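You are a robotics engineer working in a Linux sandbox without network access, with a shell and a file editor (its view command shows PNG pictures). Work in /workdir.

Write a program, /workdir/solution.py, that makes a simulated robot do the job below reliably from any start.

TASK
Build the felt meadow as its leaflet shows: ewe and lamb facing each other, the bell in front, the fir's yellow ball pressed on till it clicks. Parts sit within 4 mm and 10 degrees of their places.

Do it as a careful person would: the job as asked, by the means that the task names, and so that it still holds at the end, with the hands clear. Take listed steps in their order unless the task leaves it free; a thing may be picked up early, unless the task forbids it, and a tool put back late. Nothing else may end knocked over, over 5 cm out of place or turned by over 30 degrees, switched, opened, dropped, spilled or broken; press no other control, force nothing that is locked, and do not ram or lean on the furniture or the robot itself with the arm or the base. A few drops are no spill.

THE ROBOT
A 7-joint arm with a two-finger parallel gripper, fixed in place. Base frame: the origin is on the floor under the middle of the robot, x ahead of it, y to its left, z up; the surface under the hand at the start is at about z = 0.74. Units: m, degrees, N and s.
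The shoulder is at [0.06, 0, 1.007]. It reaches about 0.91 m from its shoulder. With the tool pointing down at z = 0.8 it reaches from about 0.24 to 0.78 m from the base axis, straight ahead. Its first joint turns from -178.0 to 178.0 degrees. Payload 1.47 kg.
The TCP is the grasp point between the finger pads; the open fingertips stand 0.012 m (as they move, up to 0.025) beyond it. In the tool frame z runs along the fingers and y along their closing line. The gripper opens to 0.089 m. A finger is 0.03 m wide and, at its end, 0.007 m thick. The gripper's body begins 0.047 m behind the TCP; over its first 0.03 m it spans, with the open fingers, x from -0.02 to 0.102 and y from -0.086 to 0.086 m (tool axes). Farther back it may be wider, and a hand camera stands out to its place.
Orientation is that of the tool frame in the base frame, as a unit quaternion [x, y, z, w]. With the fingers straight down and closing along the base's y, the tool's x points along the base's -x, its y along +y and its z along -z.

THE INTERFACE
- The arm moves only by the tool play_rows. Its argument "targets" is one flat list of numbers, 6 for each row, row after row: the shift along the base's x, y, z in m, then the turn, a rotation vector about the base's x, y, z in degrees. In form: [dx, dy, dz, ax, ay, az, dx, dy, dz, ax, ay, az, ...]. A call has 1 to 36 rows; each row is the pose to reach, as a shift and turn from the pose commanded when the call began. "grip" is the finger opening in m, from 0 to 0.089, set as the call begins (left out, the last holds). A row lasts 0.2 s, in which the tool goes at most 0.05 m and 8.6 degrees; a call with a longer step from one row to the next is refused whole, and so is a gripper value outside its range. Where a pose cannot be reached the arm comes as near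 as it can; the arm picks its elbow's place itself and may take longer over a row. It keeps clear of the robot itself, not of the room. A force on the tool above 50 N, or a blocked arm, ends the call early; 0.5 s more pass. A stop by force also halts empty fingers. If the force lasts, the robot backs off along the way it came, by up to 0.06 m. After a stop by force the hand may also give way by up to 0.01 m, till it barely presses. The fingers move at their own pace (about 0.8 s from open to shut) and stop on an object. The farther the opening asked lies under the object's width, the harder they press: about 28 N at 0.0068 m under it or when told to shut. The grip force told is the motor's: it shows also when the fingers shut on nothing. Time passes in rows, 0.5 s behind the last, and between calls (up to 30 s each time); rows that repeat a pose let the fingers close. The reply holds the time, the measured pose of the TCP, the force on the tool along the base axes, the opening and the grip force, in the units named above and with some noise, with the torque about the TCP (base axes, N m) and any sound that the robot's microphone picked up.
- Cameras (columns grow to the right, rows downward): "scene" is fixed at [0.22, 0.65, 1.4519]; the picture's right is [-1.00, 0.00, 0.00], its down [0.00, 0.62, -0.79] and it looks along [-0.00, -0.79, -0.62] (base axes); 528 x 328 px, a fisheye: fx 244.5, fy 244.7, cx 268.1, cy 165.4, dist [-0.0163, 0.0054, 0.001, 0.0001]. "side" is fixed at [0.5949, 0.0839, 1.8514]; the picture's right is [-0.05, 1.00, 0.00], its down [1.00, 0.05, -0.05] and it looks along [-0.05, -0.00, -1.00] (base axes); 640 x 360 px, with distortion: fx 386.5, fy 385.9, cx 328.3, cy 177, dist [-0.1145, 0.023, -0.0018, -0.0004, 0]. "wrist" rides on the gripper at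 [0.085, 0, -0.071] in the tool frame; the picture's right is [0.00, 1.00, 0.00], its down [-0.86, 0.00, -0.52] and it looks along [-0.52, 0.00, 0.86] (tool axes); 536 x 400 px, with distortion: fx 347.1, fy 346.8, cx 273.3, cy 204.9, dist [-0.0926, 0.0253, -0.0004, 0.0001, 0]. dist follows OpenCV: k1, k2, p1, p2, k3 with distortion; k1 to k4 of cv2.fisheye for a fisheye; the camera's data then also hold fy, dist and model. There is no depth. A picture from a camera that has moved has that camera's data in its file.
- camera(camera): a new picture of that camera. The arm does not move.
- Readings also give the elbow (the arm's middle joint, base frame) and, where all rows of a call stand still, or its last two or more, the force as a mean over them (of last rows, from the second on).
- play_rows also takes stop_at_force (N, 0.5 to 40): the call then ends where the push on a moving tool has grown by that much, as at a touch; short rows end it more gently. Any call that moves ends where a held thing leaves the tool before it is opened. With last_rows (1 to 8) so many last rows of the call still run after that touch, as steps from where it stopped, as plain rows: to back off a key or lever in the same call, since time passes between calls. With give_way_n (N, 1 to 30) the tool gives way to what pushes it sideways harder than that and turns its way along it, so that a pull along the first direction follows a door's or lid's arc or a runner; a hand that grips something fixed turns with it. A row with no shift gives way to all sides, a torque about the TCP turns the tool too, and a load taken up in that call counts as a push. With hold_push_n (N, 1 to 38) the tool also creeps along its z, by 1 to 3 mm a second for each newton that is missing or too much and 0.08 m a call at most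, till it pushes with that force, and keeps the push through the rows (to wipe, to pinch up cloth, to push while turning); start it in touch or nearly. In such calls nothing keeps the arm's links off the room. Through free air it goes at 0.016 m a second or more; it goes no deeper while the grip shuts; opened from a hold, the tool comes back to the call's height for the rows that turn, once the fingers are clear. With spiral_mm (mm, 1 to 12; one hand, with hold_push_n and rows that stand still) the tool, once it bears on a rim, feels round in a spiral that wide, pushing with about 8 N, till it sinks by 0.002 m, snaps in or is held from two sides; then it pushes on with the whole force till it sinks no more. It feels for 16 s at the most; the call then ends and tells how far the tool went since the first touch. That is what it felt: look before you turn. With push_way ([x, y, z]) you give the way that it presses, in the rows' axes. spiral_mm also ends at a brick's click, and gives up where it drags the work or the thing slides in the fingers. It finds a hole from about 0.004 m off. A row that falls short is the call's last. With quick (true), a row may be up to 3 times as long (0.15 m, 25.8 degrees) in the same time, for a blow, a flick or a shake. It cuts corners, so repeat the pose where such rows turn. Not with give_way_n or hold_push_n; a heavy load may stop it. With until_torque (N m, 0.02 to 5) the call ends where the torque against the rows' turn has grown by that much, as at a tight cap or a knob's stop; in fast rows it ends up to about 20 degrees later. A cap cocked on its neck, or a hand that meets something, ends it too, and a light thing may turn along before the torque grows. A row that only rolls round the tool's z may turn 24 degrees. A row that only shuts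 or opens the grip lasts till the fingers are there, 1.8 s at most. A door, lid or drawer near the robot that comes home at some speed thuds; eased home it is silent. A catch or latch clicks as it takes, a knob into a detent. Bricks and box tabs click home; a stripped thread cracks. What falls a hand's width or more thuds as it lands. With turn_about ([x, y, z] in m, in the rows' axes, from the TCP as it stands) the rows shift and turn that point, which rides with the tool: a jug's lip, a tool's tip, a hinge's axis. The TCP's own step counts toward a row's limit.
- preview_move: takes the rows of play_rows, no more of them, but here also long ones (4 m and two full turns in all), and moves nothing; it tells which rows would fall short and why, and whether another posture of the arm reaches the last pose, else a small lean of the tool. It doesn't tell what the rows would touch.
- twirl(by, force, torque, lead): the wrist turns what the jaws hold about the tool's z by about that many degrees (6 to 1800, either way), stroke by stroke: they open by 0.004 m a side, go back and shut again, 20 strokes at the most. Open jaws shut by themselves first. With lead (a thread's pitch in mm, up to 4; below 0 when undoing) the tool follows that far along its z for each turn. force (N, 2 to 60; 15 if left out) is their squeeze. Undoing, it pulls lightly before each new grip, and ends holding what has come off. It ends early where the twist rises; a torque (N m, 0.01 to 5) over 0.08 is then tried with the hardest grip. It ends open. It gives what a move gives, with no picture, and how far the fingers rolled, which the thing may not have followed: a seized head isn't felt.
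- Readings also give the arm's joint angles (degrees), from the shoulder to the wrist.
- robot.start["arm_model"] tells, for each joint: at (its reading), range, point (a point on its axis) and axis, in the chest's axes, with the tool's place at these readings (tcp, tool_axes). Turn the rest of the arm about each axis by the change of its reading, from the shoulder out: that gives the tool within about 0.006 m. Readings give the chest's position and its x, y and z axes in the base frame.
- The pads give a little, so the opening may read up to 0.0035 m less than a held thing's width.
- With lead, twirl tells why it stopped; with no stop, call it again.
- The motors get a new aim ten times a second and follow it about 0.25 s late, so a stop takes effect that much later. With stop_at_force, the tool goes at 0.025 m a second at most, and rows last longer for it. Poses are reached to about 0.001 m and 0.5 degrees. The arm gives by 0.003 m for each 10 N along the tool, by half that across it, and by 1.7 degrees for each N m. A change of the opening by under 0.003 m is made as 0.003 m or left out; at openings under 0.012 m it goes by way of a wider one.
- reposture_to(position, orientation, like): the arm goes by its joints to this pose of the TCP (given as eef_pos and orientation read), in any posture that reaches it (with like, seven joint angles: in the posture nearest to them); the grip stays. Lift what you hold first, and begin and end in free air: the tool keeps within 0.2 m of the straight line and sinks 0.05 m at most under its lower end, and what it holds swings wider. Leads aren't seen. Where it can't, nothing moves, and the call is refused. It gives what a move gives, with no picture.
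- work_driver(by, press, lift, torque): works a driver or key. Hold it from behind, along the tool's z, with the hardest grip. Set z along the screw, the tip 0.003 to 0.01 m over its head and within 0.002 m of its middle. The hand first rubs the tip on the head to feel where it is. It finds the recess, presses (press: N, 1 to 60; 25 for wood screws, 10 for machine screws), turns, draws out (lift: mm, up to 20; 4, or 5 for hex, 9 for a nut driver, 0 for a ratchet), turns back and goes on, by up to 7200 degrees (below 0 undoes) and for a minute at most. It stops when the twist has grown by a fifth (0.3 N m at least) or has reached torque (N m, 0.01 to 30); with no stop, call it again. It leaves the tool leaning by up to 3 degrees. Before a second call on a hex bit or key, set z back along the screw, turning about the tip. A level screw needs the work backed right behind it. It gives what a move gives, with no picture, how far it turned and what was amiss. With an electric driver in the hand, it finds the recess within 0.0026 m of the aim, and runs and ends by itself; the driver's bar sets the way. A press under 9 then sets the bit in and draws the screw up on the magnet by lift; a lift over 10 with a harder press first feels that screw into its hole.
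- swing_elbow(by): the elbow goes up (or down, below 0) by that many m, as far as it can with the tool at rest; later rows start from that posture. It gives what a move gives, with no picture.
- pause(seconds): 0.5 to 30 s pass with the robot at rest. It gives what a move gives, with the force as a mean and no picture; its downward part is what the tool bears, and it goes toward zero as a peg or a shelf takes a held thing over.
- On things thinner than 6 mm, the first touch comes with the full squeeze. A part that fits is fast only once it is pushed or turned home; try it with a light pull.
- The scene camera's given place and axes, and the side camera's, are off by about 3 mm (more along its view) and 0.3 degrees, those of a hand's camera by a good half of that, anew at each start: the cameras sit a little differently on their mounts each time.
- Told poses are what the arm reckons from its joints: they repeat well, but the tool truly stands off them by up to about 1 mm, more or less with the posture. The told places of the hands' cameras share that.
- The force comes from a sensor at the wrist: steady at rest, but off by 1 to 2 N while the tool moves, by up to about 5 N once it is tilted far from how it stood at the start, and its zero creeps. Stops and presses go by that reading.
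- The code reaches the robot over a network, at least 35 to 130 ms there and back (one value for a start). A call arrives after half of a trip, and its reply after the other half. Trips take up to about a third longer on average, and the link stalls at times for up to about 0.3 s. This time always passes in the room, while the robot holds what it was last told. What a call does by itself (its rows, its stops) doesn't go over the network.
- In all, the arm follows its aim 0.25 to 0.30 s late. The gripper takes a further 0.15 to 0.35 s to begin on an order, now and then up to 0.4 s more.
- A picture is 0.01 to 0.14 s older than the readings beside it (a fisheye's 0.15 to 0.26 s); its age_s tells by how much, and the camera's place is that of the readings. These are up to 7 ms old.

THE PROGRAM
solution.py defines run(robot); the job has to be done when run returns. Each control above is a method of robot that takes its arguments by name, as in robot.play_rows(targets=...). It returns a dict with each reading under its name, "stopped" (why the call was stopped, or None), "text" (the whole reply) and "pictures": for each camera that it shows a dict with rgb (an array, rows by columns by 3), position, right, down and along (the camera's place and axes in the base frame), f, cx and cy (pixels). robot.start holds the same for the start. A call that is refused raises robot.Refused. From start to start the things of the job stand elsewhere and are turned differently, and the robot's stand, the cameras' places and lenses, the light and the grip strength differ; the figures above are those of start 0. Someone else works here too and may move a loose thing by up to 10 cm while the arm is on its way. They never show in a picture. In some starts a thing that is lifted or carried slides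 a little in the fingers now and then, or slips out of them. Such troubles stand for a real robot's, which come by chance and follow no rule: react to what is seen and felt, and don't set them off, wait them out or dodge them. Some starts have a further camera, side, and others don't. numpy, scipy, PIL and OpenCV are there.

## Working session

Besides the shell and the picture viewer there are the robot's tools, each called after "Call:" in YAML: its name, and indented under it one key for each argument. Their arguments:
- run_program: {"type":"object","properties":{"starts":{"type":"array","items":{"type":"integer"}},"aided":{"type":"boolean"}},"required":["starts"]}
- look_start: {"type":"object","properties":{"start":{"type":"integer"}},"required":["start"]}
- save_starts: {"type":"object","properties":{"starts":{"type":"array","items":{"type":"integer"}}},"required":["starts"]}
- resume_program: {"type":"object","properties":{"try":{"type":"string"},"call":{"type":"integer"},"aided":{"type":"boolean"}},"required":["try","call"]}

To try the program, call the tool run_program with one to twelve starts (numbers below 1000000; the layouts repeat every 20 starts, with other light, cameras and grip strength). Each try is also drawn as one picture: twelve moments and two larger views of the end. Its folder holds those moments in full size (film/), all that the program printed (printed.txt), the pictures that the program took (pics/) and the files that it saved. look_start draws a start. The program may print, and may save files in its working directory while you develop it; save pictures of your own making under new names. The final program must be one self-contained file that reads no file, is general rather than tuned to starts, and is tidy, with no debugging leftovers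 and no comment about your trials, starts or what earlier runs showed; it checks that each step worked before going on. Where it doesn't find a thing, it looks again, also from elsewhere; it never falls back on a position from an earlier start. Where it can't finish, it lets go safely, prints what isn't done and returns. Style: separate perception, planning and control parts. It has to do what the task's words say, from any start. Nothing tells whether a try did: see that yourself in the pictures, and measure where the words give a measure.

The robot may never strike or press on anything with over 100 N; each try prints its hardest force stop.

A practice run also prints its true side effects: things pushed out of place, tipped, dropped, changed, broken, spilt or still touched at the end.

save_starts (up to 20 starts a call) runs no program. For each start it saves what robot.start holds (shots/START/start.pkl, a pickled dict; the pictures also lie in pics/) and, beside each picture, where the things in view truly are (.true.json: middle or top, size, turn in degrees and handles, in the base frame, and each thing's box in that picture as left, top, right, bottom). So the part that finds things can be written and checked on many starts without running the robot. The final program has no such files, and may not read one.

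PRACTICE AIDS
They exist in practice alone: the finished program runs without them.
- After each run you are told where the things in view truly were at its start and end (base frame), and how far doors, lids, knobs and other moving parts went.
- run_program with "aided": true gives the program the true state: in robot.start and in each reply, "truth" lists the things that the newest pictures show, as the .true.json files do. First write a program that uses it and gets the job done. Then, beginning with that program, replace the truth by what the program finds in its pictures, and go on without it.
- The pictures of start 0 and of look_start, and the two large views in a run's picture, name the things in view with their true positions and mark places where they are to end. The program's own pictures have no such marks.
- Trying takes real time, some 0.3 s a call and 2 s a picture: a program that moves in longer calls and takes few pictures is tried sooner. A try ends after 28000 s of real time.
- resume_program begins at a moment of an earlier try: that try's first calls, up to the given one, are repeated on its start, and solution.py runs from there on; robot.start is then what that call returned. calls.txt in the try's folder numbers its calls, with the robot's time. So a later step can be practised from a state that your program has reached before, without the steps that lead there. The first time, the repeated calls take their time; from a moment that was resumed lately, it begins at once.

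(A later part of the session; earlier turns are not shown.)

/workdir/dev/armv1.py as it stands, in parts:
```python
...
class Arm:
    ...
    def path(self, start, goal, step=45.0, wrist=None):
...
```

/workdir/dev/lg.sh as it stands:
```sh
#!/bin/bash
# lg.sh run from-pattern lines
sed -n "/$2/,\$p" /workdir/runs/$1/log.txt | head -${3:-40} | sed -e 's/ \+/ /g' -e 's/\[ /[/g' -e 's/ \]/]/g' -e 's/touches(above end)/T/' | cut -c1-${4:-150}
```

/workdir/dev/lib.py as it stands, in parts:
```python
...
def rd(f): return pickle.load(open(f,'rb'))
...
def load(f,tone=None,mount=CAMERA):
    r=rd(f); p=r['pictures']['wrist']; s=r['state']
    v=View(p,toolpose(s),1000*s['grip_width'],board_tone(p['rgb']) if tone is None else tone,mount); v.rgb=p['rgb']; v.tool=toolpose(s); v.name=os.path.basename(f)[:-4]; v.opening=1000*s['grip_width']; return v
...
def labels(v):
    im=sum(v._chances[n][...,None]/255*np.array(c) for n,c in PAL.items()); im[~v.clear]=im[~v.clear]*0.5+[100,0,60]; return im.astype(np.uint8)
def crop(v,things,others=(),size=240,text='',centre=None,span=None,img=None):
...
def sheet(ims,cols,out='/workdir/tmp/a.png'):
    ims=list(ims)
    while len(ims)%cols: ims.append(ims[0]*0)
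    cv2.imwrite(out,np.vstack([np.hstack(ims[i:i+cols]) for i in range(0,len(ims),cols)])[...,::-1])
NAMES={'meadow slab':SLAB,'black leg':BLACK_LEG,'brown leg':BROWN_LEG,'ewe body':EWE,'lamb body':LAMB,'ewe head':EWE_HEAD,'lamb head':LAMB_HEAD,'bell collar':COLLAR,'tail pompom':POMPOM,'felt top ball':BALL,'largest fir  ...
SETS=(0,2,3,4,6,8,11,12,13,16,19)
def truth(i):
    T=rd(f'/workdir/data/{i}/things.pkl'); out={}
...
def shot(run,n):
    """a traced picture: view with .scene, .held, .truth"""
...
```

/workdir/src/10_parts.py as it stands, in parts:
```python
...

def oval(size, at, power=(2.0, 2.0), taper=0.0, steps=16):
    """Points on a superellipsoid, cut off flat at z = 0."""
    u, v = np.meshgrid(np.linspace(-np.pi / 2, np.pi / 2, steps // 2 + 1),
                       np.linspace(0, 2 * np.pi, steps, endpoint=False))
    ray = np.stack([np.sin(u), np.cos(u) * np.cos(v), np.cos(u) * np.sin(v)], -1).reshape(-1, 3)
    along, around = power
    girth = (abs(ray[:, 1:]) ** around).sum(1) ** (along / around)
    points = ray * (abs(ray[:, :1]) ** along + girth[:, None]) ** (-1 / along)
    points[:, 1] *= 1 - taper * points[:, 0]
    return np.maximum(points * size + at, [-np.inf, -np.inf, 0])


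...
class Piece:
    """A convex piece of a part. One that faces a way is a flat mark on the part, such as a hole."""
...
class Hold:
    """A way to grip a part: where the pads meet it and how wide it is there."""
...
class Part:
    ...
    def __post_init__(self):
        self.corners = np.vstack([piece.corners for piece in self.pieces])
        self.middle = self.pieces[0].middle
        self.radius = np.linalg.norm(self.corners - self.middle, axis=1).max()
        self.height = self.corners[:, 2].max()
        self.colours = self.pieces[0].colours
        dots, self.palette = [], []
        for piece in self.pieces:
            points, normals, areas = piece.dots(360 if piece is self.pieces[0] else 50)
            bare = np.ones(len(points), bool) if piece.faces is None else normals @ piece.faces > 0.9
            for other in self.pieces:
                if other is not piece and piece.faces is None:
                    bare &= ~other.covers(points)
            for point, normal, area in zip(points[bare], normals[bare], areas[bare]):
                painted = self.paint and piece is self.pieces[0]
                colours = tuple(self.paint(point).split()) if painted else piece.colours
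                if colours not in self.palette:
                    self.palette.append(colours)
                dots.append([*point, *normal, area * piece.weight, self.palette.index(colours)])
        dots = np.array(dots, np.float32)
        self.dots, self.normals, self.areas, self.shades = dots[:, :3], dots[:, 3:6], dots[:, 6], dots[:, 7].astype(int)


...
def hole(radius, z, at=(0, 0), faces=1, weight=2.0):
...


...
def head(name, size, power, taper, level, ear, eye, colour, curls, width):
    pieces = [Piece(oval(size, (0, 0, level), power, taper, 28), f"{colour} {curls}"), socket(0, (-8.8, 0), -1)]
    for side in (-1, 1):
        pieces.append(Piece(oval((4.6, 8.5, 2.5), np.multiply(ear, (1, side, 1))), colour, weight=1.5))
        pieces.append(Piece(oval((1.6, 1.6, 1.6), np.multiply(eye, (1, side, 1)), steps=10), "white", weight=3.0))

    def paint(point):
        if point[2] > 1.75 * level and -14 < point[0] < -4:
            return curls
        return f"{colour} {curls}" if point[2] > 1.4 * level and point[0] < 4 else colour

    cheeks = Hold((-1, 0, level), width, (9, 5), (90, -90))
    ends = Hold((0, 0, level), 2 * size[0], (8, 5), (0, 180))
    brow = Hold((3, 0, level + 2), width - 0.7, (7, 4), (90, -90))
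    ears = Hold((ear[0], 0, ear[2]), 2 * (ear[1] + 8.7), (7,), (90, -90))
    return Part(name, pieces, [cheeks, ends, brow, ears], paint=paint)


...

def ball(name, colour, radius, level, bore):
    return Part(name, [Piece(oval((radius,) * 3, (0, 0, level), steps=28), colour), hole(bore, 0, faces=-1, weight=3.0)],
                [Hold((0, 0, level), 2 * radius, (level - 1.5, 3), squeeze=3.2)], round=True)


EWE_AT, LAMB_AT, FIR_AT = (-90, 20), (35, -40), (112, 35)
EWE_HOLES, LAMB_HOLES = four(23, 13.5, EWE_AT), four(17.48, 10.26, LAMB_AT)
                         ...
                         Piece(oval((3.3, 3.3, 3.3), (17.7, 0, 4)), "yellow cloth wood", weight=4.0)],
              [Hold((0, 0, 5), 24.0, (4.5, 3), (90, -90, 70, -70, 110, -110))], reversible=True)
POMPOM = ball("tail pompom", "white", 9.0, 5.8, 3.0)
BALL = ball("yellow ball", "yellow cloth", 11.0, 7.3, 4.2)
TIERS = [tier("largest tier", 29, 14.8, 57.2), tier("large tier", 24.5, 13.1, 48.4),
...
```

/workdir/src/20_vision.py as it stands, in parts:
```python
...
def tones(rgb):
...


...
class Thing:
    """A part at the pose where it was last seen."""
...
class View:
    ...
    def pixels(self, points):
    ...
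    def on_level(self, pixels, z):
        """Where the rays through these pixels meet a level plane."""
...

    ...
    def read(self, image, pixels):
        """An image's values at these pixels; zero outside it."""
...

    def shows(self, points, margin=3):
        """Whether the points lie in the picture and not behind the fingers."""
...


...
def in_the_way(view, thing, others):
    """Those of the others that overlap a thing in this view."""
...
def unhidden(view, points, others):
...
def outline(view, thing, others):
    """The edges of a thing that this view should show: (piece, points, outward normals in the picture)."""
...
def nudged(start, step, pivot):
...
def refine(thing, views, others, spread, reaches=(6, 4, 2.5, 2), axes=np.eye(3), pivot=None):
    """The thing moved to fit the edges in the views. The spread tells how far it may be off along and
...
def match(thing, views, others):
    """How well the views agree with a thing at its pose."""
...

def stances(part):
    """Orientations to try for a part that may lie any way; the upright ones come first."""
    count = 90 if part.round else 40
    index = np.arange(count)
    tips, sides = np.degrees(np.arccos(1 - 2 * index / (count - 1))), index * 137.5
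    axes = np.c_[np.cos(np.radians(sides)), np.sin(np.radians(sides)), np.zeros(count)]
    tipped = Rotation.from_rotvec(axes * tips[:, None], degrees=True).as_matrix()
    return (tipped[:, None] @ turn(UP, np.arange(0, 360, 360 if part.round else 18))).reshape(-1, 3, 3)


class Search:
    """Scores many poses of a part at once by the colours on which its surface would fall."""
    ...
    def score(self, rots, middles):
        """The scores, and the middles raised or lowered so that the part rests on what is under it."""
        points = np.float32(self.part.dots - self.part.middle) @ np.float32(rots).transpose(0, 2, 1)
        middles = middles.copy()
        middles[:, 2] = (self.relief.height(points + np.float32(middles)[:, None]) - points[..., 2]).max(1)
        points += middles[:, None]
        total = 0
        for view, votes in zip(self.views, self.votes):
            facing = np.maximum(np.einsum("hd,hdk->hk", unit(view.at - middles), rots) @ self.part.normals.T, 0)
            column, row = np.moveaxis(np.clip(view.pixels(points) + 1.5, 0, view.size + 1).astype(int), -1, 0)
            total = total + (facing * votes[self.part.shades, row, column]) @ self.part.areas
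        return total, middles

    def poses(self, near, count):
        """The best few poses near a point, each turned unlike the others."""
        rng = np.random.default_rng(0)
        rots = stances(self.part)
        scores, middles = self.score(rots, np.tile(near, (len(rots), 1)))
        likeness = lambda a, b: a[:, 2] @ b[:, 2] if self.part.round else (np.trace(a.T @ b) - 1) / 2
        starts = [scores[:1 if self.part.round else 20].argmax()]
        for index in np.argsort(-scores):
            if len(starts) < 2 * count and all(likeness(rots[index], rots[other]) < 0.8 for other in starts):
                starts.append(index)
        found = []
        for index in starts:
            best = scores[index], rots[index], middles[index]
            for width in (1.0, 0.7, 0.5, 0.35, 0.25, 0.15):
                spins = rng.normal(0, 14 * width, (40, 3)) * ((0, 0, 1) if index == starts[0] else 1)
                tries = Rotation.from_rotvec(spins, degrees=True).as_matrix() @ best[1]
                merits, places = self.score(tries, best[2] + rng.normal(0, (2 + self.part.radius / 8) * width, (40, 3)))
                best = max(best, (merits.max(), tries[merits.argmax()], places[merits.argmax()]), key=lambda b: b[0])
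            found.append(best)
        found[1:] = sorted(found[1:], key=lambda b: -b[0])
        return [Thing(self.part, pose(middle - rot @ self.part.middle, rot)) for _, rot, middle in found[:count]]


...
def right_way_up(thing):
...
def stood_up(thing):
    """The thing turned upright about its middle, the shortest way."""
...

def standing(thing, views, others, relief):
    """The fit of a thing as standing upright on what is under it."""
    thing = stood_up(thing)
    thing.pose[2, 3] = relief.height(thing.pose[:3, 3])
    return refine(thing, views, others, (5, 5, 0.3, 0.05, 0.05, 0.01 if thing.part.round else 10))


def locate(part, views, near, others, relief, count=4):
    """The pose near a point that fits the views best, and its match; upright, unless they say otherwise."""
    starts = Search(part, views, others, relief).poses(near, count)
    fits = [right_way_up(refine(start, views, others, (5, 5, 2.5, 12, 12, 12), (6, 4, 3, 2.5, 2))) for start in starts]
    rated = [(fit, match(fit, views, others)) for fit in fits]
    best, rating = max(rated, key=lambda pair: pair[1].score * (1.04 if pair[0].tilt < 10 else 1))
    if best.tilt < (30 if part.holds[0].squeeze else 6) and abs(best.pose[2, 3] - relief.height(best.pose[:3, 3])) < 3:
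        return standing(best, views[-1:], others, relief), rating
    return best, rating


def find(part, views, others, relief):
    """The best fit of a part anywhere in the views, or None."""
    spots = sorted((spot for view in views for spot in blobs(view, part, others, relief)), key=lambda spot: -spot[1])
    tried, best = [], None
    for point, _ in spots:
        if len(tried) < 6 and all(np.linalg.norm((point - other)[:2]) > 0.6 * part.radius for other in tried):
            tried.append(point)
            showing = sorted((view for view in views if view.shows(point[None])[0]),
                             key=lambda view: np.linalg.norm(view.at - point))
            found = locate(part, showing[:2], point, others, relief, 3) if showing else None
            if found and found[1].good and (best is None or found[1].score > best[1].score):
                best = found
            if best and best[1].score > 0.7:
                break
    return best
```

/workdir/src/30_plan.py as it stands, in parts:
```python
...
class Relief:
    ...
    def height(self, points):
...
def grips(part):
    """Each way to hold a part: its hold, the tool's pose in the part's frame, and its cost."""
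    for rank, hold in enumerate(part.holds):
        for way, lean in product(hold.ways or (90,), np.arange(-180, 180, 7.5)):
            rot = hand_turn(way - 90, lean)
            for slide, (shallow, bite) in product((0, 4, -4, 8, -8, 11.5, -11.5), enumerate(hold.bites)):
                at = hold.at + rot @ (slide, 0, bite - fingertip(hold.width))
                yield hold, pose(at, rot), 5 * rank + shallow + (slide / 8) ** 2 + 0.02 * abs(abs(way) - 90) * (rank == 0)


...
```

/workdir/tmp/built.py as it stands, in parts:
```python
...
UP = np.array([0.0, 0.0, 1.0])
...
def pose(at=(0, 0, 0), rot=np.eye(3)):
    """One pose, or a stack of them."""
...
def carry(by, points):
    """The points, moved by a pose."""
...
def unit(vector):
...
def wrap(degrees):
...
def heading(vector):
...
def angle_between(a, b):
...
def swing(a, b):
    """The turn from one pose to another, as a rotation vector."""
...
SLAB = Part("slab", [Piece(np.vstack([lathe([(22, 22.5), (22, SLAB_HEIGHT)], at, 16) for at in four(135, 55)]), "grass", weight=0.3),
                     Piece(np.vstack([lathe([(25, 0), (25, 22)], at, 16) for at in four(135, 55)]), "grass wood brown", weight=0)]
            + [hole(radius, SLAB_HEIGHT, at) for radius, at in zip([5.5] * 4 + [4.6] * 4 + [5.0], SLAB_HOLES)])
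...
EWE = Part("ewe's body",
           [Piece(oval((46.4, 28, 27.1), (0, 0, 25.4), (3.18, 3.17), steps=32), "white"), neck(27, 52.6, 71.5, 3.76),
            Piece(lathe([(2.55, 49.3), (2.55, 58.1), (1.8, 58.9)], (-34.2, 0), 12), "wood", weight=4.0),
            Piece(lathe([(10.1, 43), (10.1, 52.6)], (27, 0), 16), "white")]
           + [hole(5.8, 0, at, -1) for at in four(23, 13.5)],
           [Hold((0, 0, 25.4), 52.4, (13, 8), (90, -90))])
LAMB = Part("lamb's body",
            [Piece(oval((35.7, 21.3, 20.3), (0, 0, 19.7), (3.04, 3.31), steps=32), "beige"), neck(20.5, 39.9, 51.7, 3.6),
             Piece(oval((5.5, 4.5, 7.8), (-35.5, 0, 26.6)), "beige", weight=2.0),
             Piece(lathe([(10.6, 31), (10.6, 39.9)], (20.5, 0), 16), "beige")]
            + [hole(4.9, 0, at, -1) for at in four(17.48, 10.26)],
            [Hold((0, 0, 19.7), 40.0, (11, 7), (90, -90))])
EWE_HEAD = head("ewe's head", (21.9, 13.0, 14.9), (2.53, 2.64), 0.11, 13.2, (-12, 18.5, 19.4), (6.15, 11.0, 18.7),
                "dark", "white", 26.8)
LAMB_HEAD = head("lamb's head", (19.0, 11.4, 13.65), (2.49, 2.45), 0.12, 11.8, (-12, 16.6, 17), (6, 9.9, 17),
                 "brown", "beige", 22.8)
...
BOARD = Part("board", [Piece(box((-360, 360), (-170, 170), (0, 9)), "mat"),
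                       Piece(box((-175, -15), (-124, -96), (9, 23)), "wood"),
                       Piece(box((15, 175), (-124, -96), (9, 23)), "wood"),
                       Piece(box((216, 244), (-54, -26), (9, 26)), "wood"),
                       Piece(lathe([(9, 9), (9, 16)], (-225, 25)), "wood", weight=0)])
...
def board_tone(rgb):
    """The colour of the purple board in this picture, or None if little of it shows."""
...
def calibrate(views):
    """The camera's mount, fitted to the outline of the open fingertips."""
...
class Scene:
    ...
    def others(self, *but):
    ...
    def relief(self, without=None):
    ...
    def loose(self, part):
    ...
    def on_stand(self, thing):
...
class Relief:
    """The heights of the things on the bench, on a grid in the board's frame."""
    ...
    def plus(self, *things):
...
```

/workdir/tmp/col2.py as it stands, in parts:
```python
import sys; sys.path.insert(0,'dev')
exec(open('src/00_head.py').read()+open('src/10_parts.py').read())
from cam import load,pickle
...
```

```bash
cd /workdir && dev/lg.sh 020_start2 "stock" 14 160 | tail -n +2; echo; dev/lg.sh 020_start29 "stock" 8 160| tail -n +2; echo;  dev/lg.sh 020_start69 "TAKE lamb" 5 160; echo; dev/lg.sh 020_start11 "v17 held" 8 160; cat tmp/t.txt | head -30 | cut -c1-220
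```

```text
[42s c21] v10 update black leg True d[0.6 0.6 -0.] tilt1 m0.89/0.90/0.95 TRUE[-0.4 -1.7 -0.2] tilt0
[51s c28] TAKE black leg h0 at[0. 0. 13.8] ang[-45.4 0.8 -0.1] w10.6 gf25.6
[54s c30] v11 held d[0.1 -0. 0.6] r[0.4 0.3 0.] m0.87/0.80/0.90 TRUE[-2. -0.8 0.] tilt1
[54s c30] v11 base d[0.1 1.1 0.1] r[-0. -0. 0.1] m0.77/0.93/0.75
[64s c35] insert False short0.0 T[15.7] ang[-38.3 0.2 0.5] F[0.4 0.2 -0.1]
[65s c37] v12 held d[-0.2 0.3 0.3] r[-0.1 -0.3 0.] m0.91/0.77/0.90 TRUE[-1.5 -0.4 -0.4] tilt0
[65s c37] v12 base d[0.3 1.1 0.1] r[-0. -0. 0.1] m0.78/0.93/0.75
[84s c48] insert False short0.0 T[15.7, 15.6, 16.8, 16.8, 15.4] ang[-38.2 0.2 0.5] F[0.2 0.1 -0.1]
[86s c50] v13 held d[-0.5 -0.1 -0.1] r[0.1 -1.5 -0.] m0.90/0.78/0.88 TRUE[-0.9 -0.3 -0.7] tilt2
[86s c50] v13 base d[0.1 1. 0.1] r[-0. -0. 0.1] m0.77/0.93/0.75
[108s c63] insert True short0.0 T[16.1, 16.2, 16.0, 15.9, 15.9, 15.8, 16.0, 3.6] ang[-38.2 -1.5 0.4] F[0.7 -0.5 0.5]
[114s c68] v14 seated black leg [0.4 -1.9 0.4] m0.84/0.68/0.80 TRUE[-0.1 -0.8 -1.7] tilt0
[117s c70] v15 update black leg True d[0.9 0. -0.1] tilt1 m0.90/0.90/0.97 TRUE[-0.9 -1. -0.2] tilt0

[47s c25] v12 update black leg True d[0.2 0.4 -0.] tilt1 m0.89/0.89/0.92 TRUE[0.8 1. 0.5] tilt0
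[58s c33] TAKE black leg h0 at[0. 0. 13.8] ang[-42.9 0.6 -0.2] w10.9 gf27.6
[61s c35] v13 held d[0. 0.2 0.4] r[-0. 0. -0.] m0.91/0.77/0.88 TRUE[1.1 -0.9 -1.3] tilt1
[61s c35] v13 base d[-0.1 -0.3 -0.] r[-0. 0. 0.1] m0.58/0.94/0.79
[83s c48] insert True short0.0 T[16.4, 16.4, 16.8, 16.9, 16.4, 16.4, 15.7, 4.0] ang[-43.6 -0.1 -0.2] F[-0.4 -0.1 0.2]
[90s c53] v14 seated black leg [0.4 -1.8 0.4] m0.87/0.66/0.85 TRUE[0.5 0.9 -0.8] tilt0
[93s c55] v15 update black leg True d[0.2 0.1 -0.] tilt1 m0.90/0.83/0.94 TRUE[0.8 1.2 0.6] tilt0

[414s c277] TAKE lamb's body h0 at[0. 0. 12.8] ang[-12. -0. 0.] w40.0 gf27.4
[417s c279] v42 held d[-1.7 -0.1 0.3] r[0.1 1.7 0.3] m0.83/0.83/0.38 TRUE[-0.8 -0.3 -2.9] tilt1 yaw-0
[417s c279] v42 base d[-0.1 -0.2 0.] r[-0. 0. 0.1] m0.37/0.96/0.79
[424s c282] insert True short0.0 T[2.6] ang[83.3 1.9 0.1] F[-0.1 0.2 0.9]
[430s c287] v43 seated lamb's body [0.9 -1. 1.7] m0.96/0.88/0.85 TRUE[-0.2 1.9 -1.] tilt0 yaw0

[130s c82] v17 held d[0.1 0.3 0.5] r[-0.1 0.3 -0.] m0.91/0.75/0.93 TRUE[0.6 0.3 -0.8] tilt1
[130s c82] v17 base d[-0. 1.1 0.1] r[-0. 0. 0.] m0.71/0.95/0.86
[158s c99] insert False short0.0 T[16.3, 16.2, 16.3, 16.4, 16.6, 16.5, 17.6, 17.6, 15.8] ang[-46.9 0.3 -0.] F[-0.6 0.3 -0.2]
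[159s c101] v18 held d[-0.3 -0.3 -0.1] r[0. -0.6 -0.] m0.87/0.73/0.90 TRUE[0.8 0. -0.7] tilt0
[159s c101] v18 base d[-0.8 0.4 0.1] r[-0. 0. 0.2] m0.70/0.95/0.84
[169s c107] insert True short0.0 T[3.7] ang[-46.9 -0.2 -0.5] F[-0.6 0.7 0.4]
[174s c111] v19 seated black leg [0.2 -1.4 0.2] m0.85/0.59/0.78 TRUE[-0.6 0.6 -1.2] tilt0
[177s c113] v20 update black leg True d[0.6 -0. -0.] tilt1 m0.90/0.87/0.98 TRUE[-0.2 0.5 0.5] tilt0
--- 0 [0.566, 0.17, 0.761] -45.0 [0.314, 0.154, 0.024] base in slab [-0.28 -0.52]
  black leg      rel  -0.161  -0.150 z 0.030 r 0.389 size [0.011, 0.011, 0.052] yaw 0.0 tilt 0 
  black leg      rel  -0.117  -0.150 z 0.030 r 0.405 size [0.011, 0.011, 0.052] yaw 0.0 tilt 0 
  black leg      rel  -0.073  -0.151 z 0.030 r 0.424 size [0.011, 0.011, 0.052] yaw 0.0 tilt 0 
  black leg      rel  -0.029  -0.151 z 0.030 r 0.447 size [0.011, 0.011, 0.052] yaw 0.0 tilt 0 
  ewe body       rel  -0.310   0.076 z 0.036 r 0.597 size [0.09, 0.053, 0.072] yaw -158.0 tilt 0 
  ewe head       rel  -0.342  -0.025 z 0.014 r 0.499 size [0.044, 0.055, 0.028] yaw -119.0 tilt 0 
  bell collar    rel  -0.221  -0.014 z 0.011 r 0.510 size [0.033, 0.024, 0.008] yaw 10.0 tilt 0 
  tail pompom    rel  -0.182  -0.095 z 0.008 r 0.436 size [0.018, 0.018, 0.015] yaw -68.0 tilt 0 
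  brown leg      rel   0.029  -0.151 z 0.025 r 0.482 size [0.009, 0.009, 0.042] yaw 0.0 tilt 0 
  brown leg      rel   0.073  -0.151 z 0.025 r 0.511 size [0.009, 0.009, 0.042] yaw 0.0 tilt 0 
  brown leg      rel   0.117  -0.151 z 0.025 r 0.542 size [0.009, 0.009, 0.042] yaw 0.0 tilt 0 
  brown leg      rel   0.161  -0.151 z 0.025 r 0.575 size [0.009, 0.009, 0.042] yaw 0.0 tilt 0 
  lamb body      rel   0.371  -0.164 z 0.024 r 0.742 size [0.075, 0.04, 0.052] yaw -34.0 tilt 13 
  lamb head      rel  -0.368  -0.120 z 0.010 r 0.411 size [0.038, 0.051, 0.024] yaw 46.0 tilt 24 
  fir trunk      rel   0.230  -0.080 z 0.067 r 0.674 size [0.018, 0.018, 0.127] yaw 0.0 tilt 0 
--- 1 [0.566, 0.241, 0.761] -45.0 [0.314, 0.154, 0.024] base in slab [-0.23  -0.571]
  black leg      rel  -0.161  -0.151 z 0.030 r 0.426 size [0.011, 0.011, 0.052] yaw 0.0 tilt 0 
  black leg      rel  -0.117  -0.151 z 0.030 r 0.435 size [0.011, 0.011, 0.052] yaw 0.0 tilt 0 
  black leg      rel  -0.073  -0.151 z 0.030 r 0.448 size [0.011, 0.011, 0.052] yaw 0.0 tilt 0 
  black leg      rel  -0.029  -0.151 z 0.030 r 0.466 size [0.011, 0.011, 0.052] yaw 0.0 tilt 0 
  ewe body       rel  -0.246   0.079 z 0.036 r 0.650 size [0.09, 0.053, 0.072] yaw 67.0 tilt 0 
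  ewe head       rel  -0.343   0.039 z 0.014 r 0.620 size [0.044, 0.055, 0.028] yaw -134.0 tilt 0 
  bell collar    rel  -0.220  -0.015 z 0.011 r 0.556 size [0.033, 0.024, 0.008] yaw 10.0 tilt 0 
  tail pompom    rel  -0.197  -0.146 z 0.008 r 0.426 size [0.018, 0.018, 0.015] yaw -166.0 tilt 0 
  brown leg      rel   0.117  -0.151 z 0.025 r 0.544 size [0.009, 0.009, 0.042] yaw 0.0 tilt 0 
  brown leg      rel   0.161  -0.151 z 0.025 r 0.573 size [0.009, 0.009, 0.042] yaw 0.0 tilt 0 
  lamb body      rel   0.330  -0.190 z 0.026 r 0.677 size [0.075, 0.04, 0.052] yaw -23.0 tilt 0 
  lamb head      rel  -0.337  -0.132 z 0.012 r 0.452 size [0.038, 0.051, 0.024] yaw 1.0 tilt 0 
  fir trunk      rel   0.231  -0.081 z 0.067 r 0.672 size [0.018, 0.018, 0.127] yaw 0.0 tilt 0 
```

```bash
cd /workdir && python - <<'E'
s=open('src/10_parts.py').read()
s=s.replace('''def oval(size, at, power=(2.0, 2.0), taper=0.0, steps=16):
    """Points on a superellipsoid, cut off flat at z = 0."""''','''def oval(size, at, power=(2.0, 2.0), taper=0.0, steps=16, floor=0.0):
    """Points on a superellipsoid, cut off flat at the floor."""''').replace("[-np.inf, -np.inf, 0])","[-np.inf, -np.inf, floor])")
s=s.replace('''        self.corners = np.vstack([piece.corners for piece in self.pieces])
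''','''        self.corners = np.maximum(np.vstack([piece.corners for piece in self.pieces]), [-np.inf, -np.inf, 0])
''')
a=s.index('def ball('); b=s.index('EWE_AT, LAMB_AT')
s=s[:a]+'''def ball(name, colour, radius, level):
    """A felt ball, which flattens where it stands on its hole."""
    return Part(name, [Piece(oval((radius,) * 3, (0, 0, level), steps=28, floor=-radius), colour)],
                [Hold((0, 0, level), 2 * radius, (level - 1.5, 3), squeeze=5.5)], round=True)


'''+s[b:]
s=s.replace('9.0, 5.8, 3.0)','9.0, 6.0)').replace('11.0, 7.3, 4.2)','11.0, 7.3)').replace("(90, -90, 70, -70, 110, -110)","(90, -90)")
open('src/10_parts.py','w').write(s)

s=open('src/30_plan.py').read()
s=s.replace(" + 0.02 * abs(abs(way) - 90) * (rank == 0)","")
open('src/30_plan.py','w').write(s)

s=open('src/20_vision.py').read()
a=s.index('def standing('); b=s.index('def find(part')
s=s[:a]+'''def standing(thing, views, others, relief):
    """The fit of a thing as standing upright on what is under it."""
    thing = stood_up(thing)
    thing.pose[2, 3] = relief.height(thing.pose[:3, 3])
    return refine(thing, views, others, (5, 5, 0.3, 0.05, 0.05, 0.01 if thing.part.round else 10))


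def rivals(thing):
    """Poses in which a part has much the same outline."""
    turns = [(180, 0, 0)] if thing.part.round else [(0, 0, 180), (180, 0, 0), (0, 180, 0), (90, 0, 0), (-90, 0, 0)]
    return [Thing(thing.part, thing.pose @ nudged(np.eye(4), np.r_[0, 0, 0, by], thing.part.middle)) for by in turns]


def hole_way(ball, views, others):
    """The way that a ball's hole faces, if a view shows it as a dark spot; else None."""
    ways = stances(ball.part, 600)[:, :, 2]
    across = unit(np.cross(ways, (0.31, 0.57, 0.76)))
    around = [np.cos(k) * across + np.sin(k) * np.cross(ways, across) for k in np.arange(8) * np.pi / 4]
    spots = np.array([[unit(ways + size * side) for side in around] for size in (0.15, 0.62)])
    points = ball.middle + ball.part.holds[0].width / 2 * spots
    darkness = np.zeros(len(ways))
    for view in views:
        inner, outer = view.read(view.tones[..., 0], view.pixels(points))
        seen = (ways @ unit(view.at - ball.middle) > 0.55) & unhidden(view, points[0, 0], in_the_way(view, ball, others))
        darkness += seen * (np.sort(outer, axis=0)[1] - inner.mean(0))
    return ways[darkness.argmax()] if darkness.max() > 0.2 else None


def locate_ball(part, views, near, others, relief):
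    """A ball stands upright unless its hole shows."""
    start = Search(part, views, others, relief).poses(near, 1)[0]
    ball = refine(start, views, others, (5, 5, 2.5, 0.01, 0.01, 0.01), (6, 4, 3, 2.5, 2))
    rating, way = match(ball, views, others), hole_way(ball, views, others)
    if way is not None:
        axis = unit(np.cross(way, UP) + (1e-6, 0, 0))
        return Thing(part, nudged(ball.pose, np.r_[0, 0, 0, axis * angle_between(way, -UP)], ball.middle)), rating
    return (standing(ball, views, others, relief) if len(views) == 1 else ball), rating


def locate(part, views, near, others, relief, count=4, earlier=()):
    """The pose near a point that fits the views best, and its match; upright, unless they say otherwise."""
    if part in (POMPOM, BALL):
        return locate_ball(part, views, near, others, relief)

    def fit(start):
        thing = right_way_up(refine(start, views, others, (5, 5, 2.5, 12, 12, 12), (6, 4, 3, 2.5, 2)))
        return thing, match(thing, views, others)

    def merit(pair):
        return pair[1].score * (1.04 if pair[0].tilt < 10 else 1)

    best = max(map(fit, Search(part, views, others, relief).poses(near, count) + list(earlier)), key=merit)
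    for _ in range(2):
        if best[1].score < 0.75:
            best = max([best, *map(fit, [best[0], stood_up(best[0]), *rivals(best[0])])], key=merit)
    thing, rating = best
    if thing.tilt < 6 and abs(thing.pose[2, 3] - relief.height(thing.pose[:3, 3])) < 3:
        thing = standing(thing, views, others, relief)
    return thing, rating


'''+s[b:]
s=s.replace('''def stances(part):
    """Orientations to try for a part that may lie any way; the upright ones come first."""
    count = 90 if part.round else 40
''','''def stances(part, count):
    """Orientations for a part that may lie any way, with so many ways to tip; the upright ones come first."""
''').replace("rots = stances(self.part)\n","rots = stances(self.part, 90 if self.part.round else 40)\n")
s=s.replace('''        points = np.float32(self.part.dots - self.part.middle) @ np.float32(rots).transpose(0, 2, 1)
''','''        dots = np.maximum(self.part.dots, [-np.inf, -np.inf, 0])
        points = np.float32(dots - self.part.middle) @ np.float32(rots).transpose(0, 2, 1)
''')
open('src/20_vision.py','w').write(s)
E
cat > tmp/b5.py <<'E'
# benchmark of locate on recorded approaches, against the truth
exec(open('/workdir/dev/lib.py').read())
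def vs(th,v):
    c=carry(th.pose,(th.part.corners.min(0)+th.part.corners.max(0))/2); T=[t for t in v.truth if NAMES[t['name']] is th.part]
    if not T: return None,None
    t=min(T,key=lambda t:np.linalg.norm(np.array(t['centre'])*1000-c)); return np.array(t['centre'])*1000-c,t
pat=sys.argv[1]; only=sys.argv[2] if len(sys.argv)>2 else ''
for run in sorted(glob.glob(f'/workdir/runs/{pat}')):
    run=os.path.basename(run); prev=None
    for f in sorted(glob.glob(f'/workdir/runs/{run}/v*.pkl')):
        n=int(f[-7:-4]); w=rd(f)['where']
        if 'approach' not in w: prev=None; continue
        v=shot(run,n); sc=v.scene; aim=v.on_level([v.centre],760)[0] if 'look_at' in w else v.tool[:3,3]
        th=min([t for t in sc.things if t not in sc.seated.values()],key=lambda t:np.linalg.norm((t.middle-aim)[:2]))
        if sc.on_stand(th) or only not in th.part.name: continue
        V=[v] if 'look_at' in w or prev is None else [prev,v]; prev=v; t0=time.time()
        t,m=locate(th.part,V,th.middle,sc.others(th),sc.ground,earlier=[th]); d,tr=vs(t,v)
        if tr is None: continue
        yaw=0 if t.part.round else wrap(tr['yaw']-heading(t.pose[:3,0]))
        bad=np.linalg.norm(d)>1.8 or abs(t.tilt-tr['tilt'])>5 or abs(yaw)>5 or m.score<.6
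        if bad or only: print(run[4:],n,len(V),t.part.name[:10],d.round(1),f"tilt {t.tilt:.0f}/{tr['tilt']} yaw {yaw:.0f} m{m.fill:.2f}/{m.edge:.2f} {time.time()-t0:.1f}s")
E
python tmp/b5.py '020*'
```

```text
start16 38 1 lamb's bod [-3.1 -0.6 -0.8] tilt 9/15 yaw 1 m0.94/0.57 0.9s
start16 45 2 lamb's bod [ 1.3  0.4 -0.3] tilt 13/15 yaw 3 m0.86/0.42 1.7s
start16 53 1 lamb's bod [-0.3 -1.4 -0.6] tilt 6/15 yaw -0 m0.92/0.49 0.9s
start16 55 1 lamb's bod [-6.   2.9  5.9] tilt 119/15 yaw 173 m0.91/0.38 0.9s
start16 63 1 lamb's bod [-5.3  2.4  7.9] tilt 112/15 yaw 168 m0.92/0.38 0.9s
start16 71 1 lamb's bod [ 0.6 -0.7 -0.6] tilt 5/15 yaw 2 m0.88/0.43 0.9s
start16 79 1 lamb's bod [0.5 7.7 1.4] tilt 102/15 yaw 7 m0.93/0.41 0.9s
start16 80 1 lamb's bod [-2.1  5.5 -0.1] tilt 83/15 yaw -0 m0.92/0.40 0.9s
start16 88 1 lamb's bod [-2.3  0.2  0.7] tilt 11/15 yaw 2 m0.94/0.57 1.0s
start2 50 1 tail pompo [-111.1  -79.5  112.5] tilt 0/0 yaw 0 m0.36/0.20 0.0s
start2 53 1 tail pompo [-130.5   88.5   82.5] tilt 143/0 yaw 0 m0.62/0.31 0.0s
start2 56 1 tail pompo [-288.9   74.4  112.5] tilt 0/0 yaw 0 m1.00/0.21 0.0s
start2 57 1 tail pompo [-133.8   85.2   83.2] tilt 169/0 yaw 0 m0.53/0.29 0.0s
start2 58 2 tail pompo [-130.3   87.9   81.6] tilt 0/0 yaw 0 m0.60/0.31 0.1s
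start2 59 1 tail pompo [-130.1   83.3   82.7] tilt 171/0 yaw 0 m0.54/0.31 0.0s
start2 60 2 tail pompo [-130.6   88.8   84.4] tilt 143/0 yaw 0 m0.58/0.31 0.1s
start2 61 1 tail pompo [-127.9   83.3   82.8] tilt 171/0 yaw 0 m0.54/0.32 0.0s
start2 62 1 tail pompo [-287.9   75.4  112.5] tilt 0/0 yaw 0 m1.00/0.22 0.0s
start2 63 1 tail pompo [-135.6   88.5   82.5] tilt 169/0 yaw 0 m0.49/0.35 0.0s
start29 46 1 tail pompo [-7.5 17.1  0.9] tilt 0/168 yaw 0 m0.00/0.12 0.0s
start29 49 1 tail pompo [ 0.5 -0.2  1.8] tilt 137/127 yaw 0 m0.91/0.92 0.0s
start29 50 2 tail pompo [ 0.2 -0.1  1.3] tilt 137/127 yaw 0 m0.92/0.91 0.1s
start29 54 1 tail pompo [1.3 0.2 2.6] tilt 164/168 yaw 0 m0.89/0.91 0.0s
start29 55 2 tail pompo [-0.1 -0.3  0.6] tilt 161/168 yaw 0 m0.83/0.92 0.1s
start29 58 1 tail pompo [1.1 0.4 2.4] tilt 164/168 yaw 0 m0.91/0.91 0.0s
start29 60 1 tail pompo [ 0.3 -0.4  2.5] tilt 167/168 yaw 0 m0.88/0.91 0.0s
start29 62 1 tail pompo [1.  0.3 2.4] tilt 164/168 yaw 0 m0.90/0.89 0.0s
start29 64 1 tail pompo [-0.3 -0.9  2.5] tilt 163/168 yaw 0 m0.88/0.90 0.0s
start29 65 2 tail pompo [ 0.2 -0.2  1.3] tilt 158/168 yaw 0 m0.87/0.91 0.1s
start29 67 1 tail pompo [ 1.2 -0.8  2.6] tilt 164/168 yaw 0 m0.86/0.90 0.0s
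start29 68 2 tail pompo [ 1.1 -0.6  2. ] tilt 164/168 yaw 0 m0.85/0.89 0.1s
start4 58 1 collar [-0.  -0.9 -0.7] tilt 7/0 yaw 1 m0.90/0.87 0.2s
start4 79 1 large tier [-1.2  2.  -3.3] tilt 2/0 yaw 0 m0.97/0.91 0.1s
start69 48 1 tail pompo [21.1 17.6  0.5] tilt 0/168 yaw 0 m0.00/0.03 0.0s
start69 53 1 tail pompo [ 0.9 -1.5  0.5] tilt 0/138 yaw 0 m0.98/0.84 0.0s
start69 54 1 tail pompo [ 1.5 -1.2  0.5] tilt 0/138 yaw 0 m0.96/0.86 0.0s
start69 55 1 tail pompo [ 0.4 -0.7  1.5] tilt 147/138 yaw 0 m0.98/0.84 0.0s
start69 56 1 tail pompo [ 1.3 -1.   0.5] tilt 0/138 yaw 0 m0.97/0.88 0.0s
start69 57 1 tail pompo [ 0.4 -0.6  1.4] tilt 147/138 yaw 0 m0.98/0.84 0.0s
start69 58 1 tail pompo [ 1.3 -1.   0.5] tilt 0/138 yaw 0 m0.96/0.88 0.0s
start69 59 1 tail pompo [ 0.9 -1.5  0.5] tilt 0/138 yaw 0 m0.98/0.83 0.0s
start69 60 2 tail pompo [ 1.4 -0.2 -2.3] tilt 0/138 yaw 0 m0.98/0.85 0.1s
start69 61 1 tail pompo [ 0.8 -1.8  0.5] tilt 0/138 yaw 0 m0.98/0.85 0.0s
start69 62 1 tail pompo [ 1.3 -1.3  0.5] tilt 0/138 yaw 0 m0.97/0.88 0.0s
start69 63 1 tail pompo [ 0.8 -1.5  0.5] tilt 0/138 yaw 0 m0.98/0.83 0.0s
start69 64 1 tail pompo [ 1.3 -1.3  0.5] tilt 0/138 yaw 0 m0.98/0.87 0.0s
```

```bash
cd /workdir && cat > tmp/b6.py <<'E'
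exec(open('/workdir/dev/lib.py').read())
run='020_start16'; V={n:shot(run,n) for n in (38,41,44,45,53,54,55,63,79,80,88,89)}
sc=V[54].scene; th=sc.loose(LAMB)[0]
t=refine(th,[V[n] for n in (41,53,54,89)],sc.others(th),(5,5,2.5,12,12,12),(6,4,3,2.5,2,2)); print(t.tilt,t.middle)
ims=[];lab=[]
for n,v in V.items():
    m=match(t,[v],sc.others(th)); ims.append(crop(v,[t],sc.others(th),size=260,text=f'v{n} {m.fill:.2f}/{m.edge:.2f}')); lab.append(crop(v,[t],sc.others(th),size=260,img=labels(v)))
sheet(ims[:6]+lab[:6]+ims[6:]+lab[6:],6)
E
python tmp/b6.py
```

```text
15.049934702487086 [652.58 -55.1  768.2 ]
```

View /workdir/tmp/a.png

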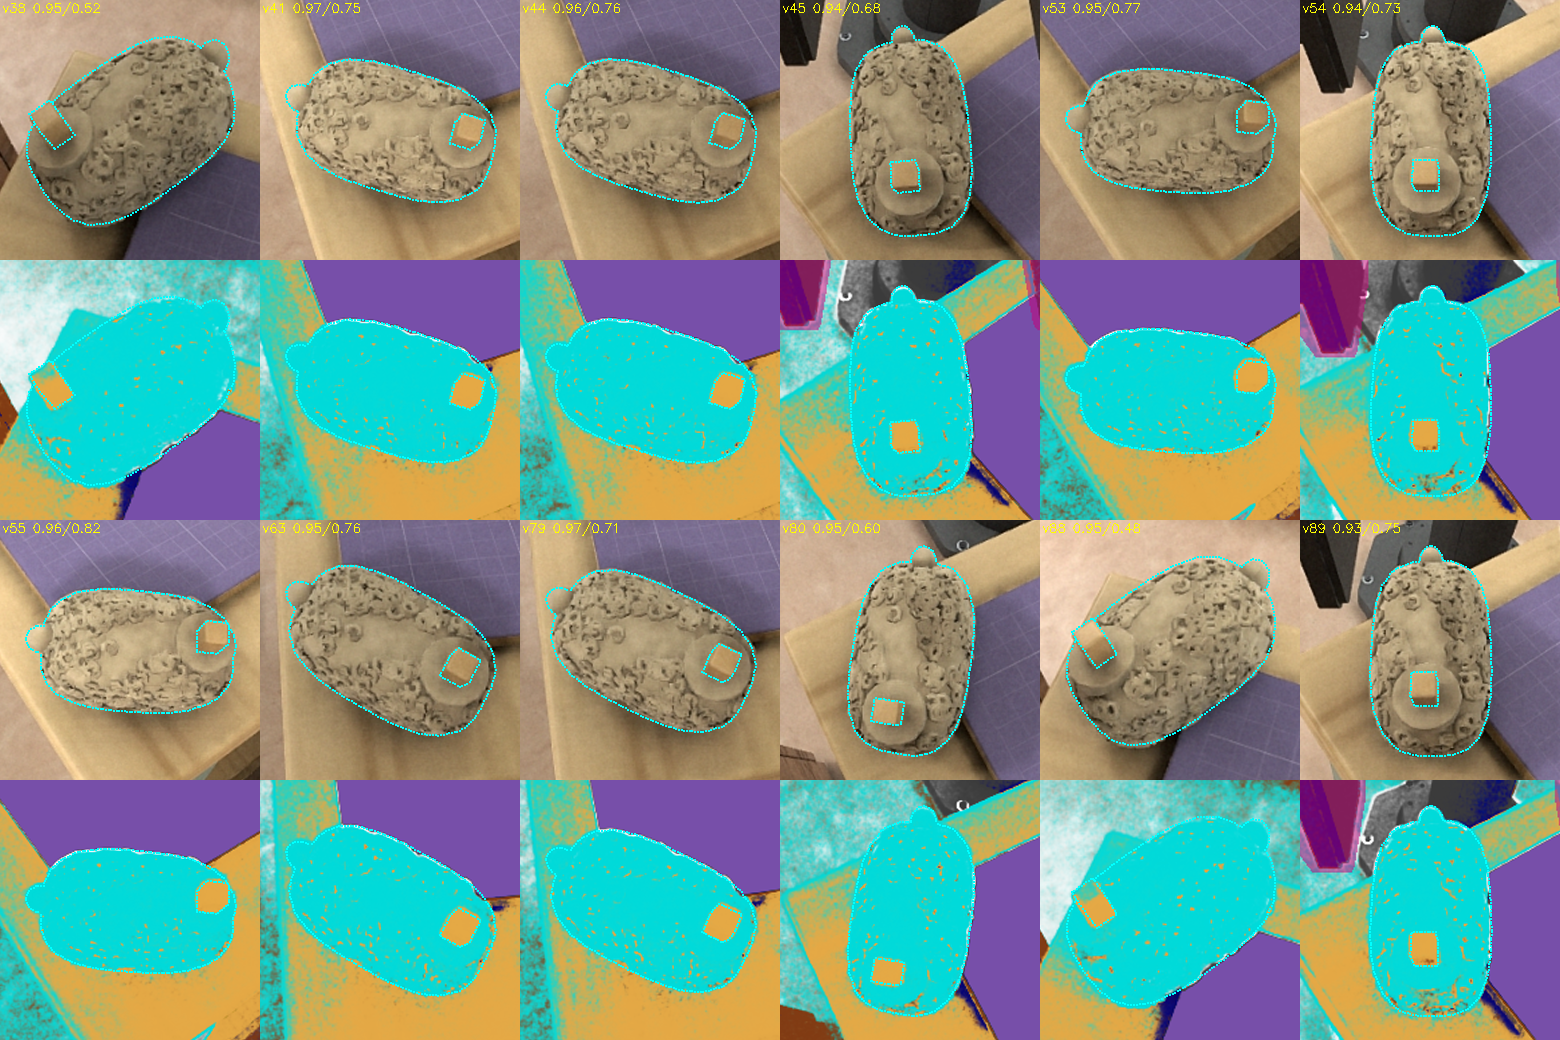

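```bash
cd /workdir && ls data/16 | tr '\n' ' '; cat tmp/d1.py tmp/d2.py | cut -c1-220
```

```text
ball0.pkl ball1.pkl calls.txt collar0.pkl ehead0.pkl ehead1.pkl ewe0.pkl ewe1.pkl film film.png high.pkl lamb0.pkl lamb1.pkl lhead0.pkl lhead1.pkl log.txt pics printed.txt slab0.pkl slab1.pkl slab2.pkl solution.py sur0.pkl sur1.pkl sur2.pkl tail0.pkl tail1.pkl things.pkl tierS0.pkl tierXS0.pkl exec(open('/workdir/dev/lib.py').read())
run='019_start9'; sc=shot(run,12).scene; V=[shot(run,n) for n in range(4,12)]
for v in V: v.remount(sc.mount)
others=sc.others(); part=LAMB
spots=sorted(((p,s,k) for k,v in enumerate(V) for p,s in blobs(v,part,others,sc.ground)),key=lambda s:-s[1])
for p,s,k in spots[:12]: print(carry(inverse(sc.board.pose),p).round(),round(s,2),k)
ims=[]
t,m=locate(part,V[:2],np.array([276,-363,770.]),others,sc.ground); print(t.middle,t.tilt,m)
for v in V[:2]: ims+=[crop(v,[t],size=300,span=130),crop(v,[t],size=300,span=130,img=labels(v))]
sheet(ims,4)
exec(open('/workdir/dev/lib.py').read())
for run,a,b in (('019_start9',4,12),('019_start3',3,11)):
    sc=shot(run,b).scene; V=[shot(run,n) for n in range(a,b)]
    for v in V: v.remount(sc.mount)
    t=time.time(); sc.take_stock(V); print([(t.part.name,carry(inverse(sc.board.pose),t.middle)[:2].round().tolist(),round(t.tilt)) for t in sc.things if not sc.on_stand(t)],time.time()-t)
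```

```bash
cd /workdir && cat > tmp/b7.py <<'E'
# hard single views of locate without an earlier fit
exec(open('/workdir/dev/lib.py').read())
C=[]
run='020_start16'; V={n:shot(run,n) for n in (38,41,44,45,53,54,55,63,71,79,80,88,89)}
sc=V[54].scene; th=sc.loose(LAMB)[0]
T=refine(th,[V[n] for n in (41,53,54,89)],sc.others(th),(5,5,2.5,12,12,12),(6,4,3,2.5,2,2))
for n,v in V.items(): C.append((f'16/{n}',LAMB,[v],T,sc.others(th),sc.ground))
C.append(('16/sur',LAMB,[shot(run,n) for n in (5,6) ],T,sc.others(th),sc.ground))
K=dict(lamb=LAMB,ewe=EWE,ehead=EWE_HEAD,lhead=LAMB_HEAD)
for i in SETS:
    tr=truth(i); tone=board_tone(rd(f'/workdir/data/{i}/sur1.pkl')['pictures']['wrist']['rgb']); W=[load(f'/workdir/data/{i}/sur{k}.pkl',tone) for k in range(3)]; m=calibrate(W)
    g=Relief(tr[BOARD]).plus(tr[BOARD],tr[SLAB])
    for k,p in K.items():
        if p not in tr or not (tr[p].true['tilt']>3 or p is LAMB) or not os.path.exists(f'/workdir/data/{i}/{k}1.pkl'): continue
        vs=[load(f'/workdir/data/{i}/{k}{j}.pkl',tone,m) for j in (0,1)]; oth=[tr[BOARD],tr[SLAB]]
        c=np.array(tr[p].true['centre'])*1000
        t=max((locate(p,vs,c+d,oth,g,6) for d in ((0,0,0),(3,0,0),(0,3,0))),key=lambda r:r[1].score)
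        if abs(t[0].tilt-tr[p].true['tilt'])>5 or t[1].score<.55: print('noref',i,k,t[0].tilt,tr[p].true['tilt'],t[1]); continue
        for j in (0,1): C.append((f'{i}/{k}{j}',p,[vs[j]],t[0],oth,g))
        C.append((f'{i}/{k}S',p,sorted([w for w in W if w.shows(c[None])[0]],key=lambda w:np.linalg.norm(w.at-c))[:2],t[0],oth,g))
C=[c for c in C if c[2]]
rng=np.random.default_rng(1); bad=0; t0=time.time()
for name,p,vs,T,oth,g in C:
    t,m=locate(p,vs,T.middle+rng.normal(0,4,3),oth,g); a=np.linalg.norm(swing(t.pose,T.pose)); d=np.linalg.norm(t.middle-T.middle)
    if a>7 or d>3: bad+=1; print(name,f'a{a:.0f} d{d:.1f} s{m.score:.2f} ref {match(T,vs,oth).score:.2f} t{T.tilt:.0f}',end=' | ')
print('\nbad',bad,'of',len(C),f'{(time.time()-t0)/len(C):.2f}s')
E
time python tmp/b7.py
```

```text
16/41 a156 d11.7 s0.40 ref 0.73 t15 | 16/44 a93 d4.9 s0.36 ref 0.73 t15 | 16/53 a12 d1.2 s0.46 ref 0.73 t15 | 16/54 a3 d7.0 s0.54 ref 0.69 t15 | 16/63 a8 d2.7 s0.46 ref 0.72 t15 | 16/71 a164 d17.7 s0.31 ref 0.74 t15 | 16/79 a92 d5.8 s0.38 ref 0.69 t15 | 16/80 a3 d4.6 s0.62 ref 0.57 t15 | 16/89 a6 d6.8 s0.59 ref 0.70 t15 | 16/sur a17 d5.0 s0.00 ref 0.00 t15 | 0/lambS a73 d1.8 s0.80 ref 0.76 t13 | 2/eheadS a17 d1.8 s0.78 ref 0.77 t64 | 3/eheadS a6 d3.1 s0.84 ref 0.69 t51 | 4/ehead1 a118 d3.7 s0.64 ref 0.85 t48 | 6/lhead0 a125 d6.9 s0.32 ref 0.83 t15 | 12/lambS a21 d7.3 s0.71 ref 0.68 t19 | 19/lambS a3 d7.2 s0.83 ref 0.83 t0 | 
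bad 17 of 65 0.45s
real	1m12.540s
user	2m12.244s
sys	0m1.277s
```

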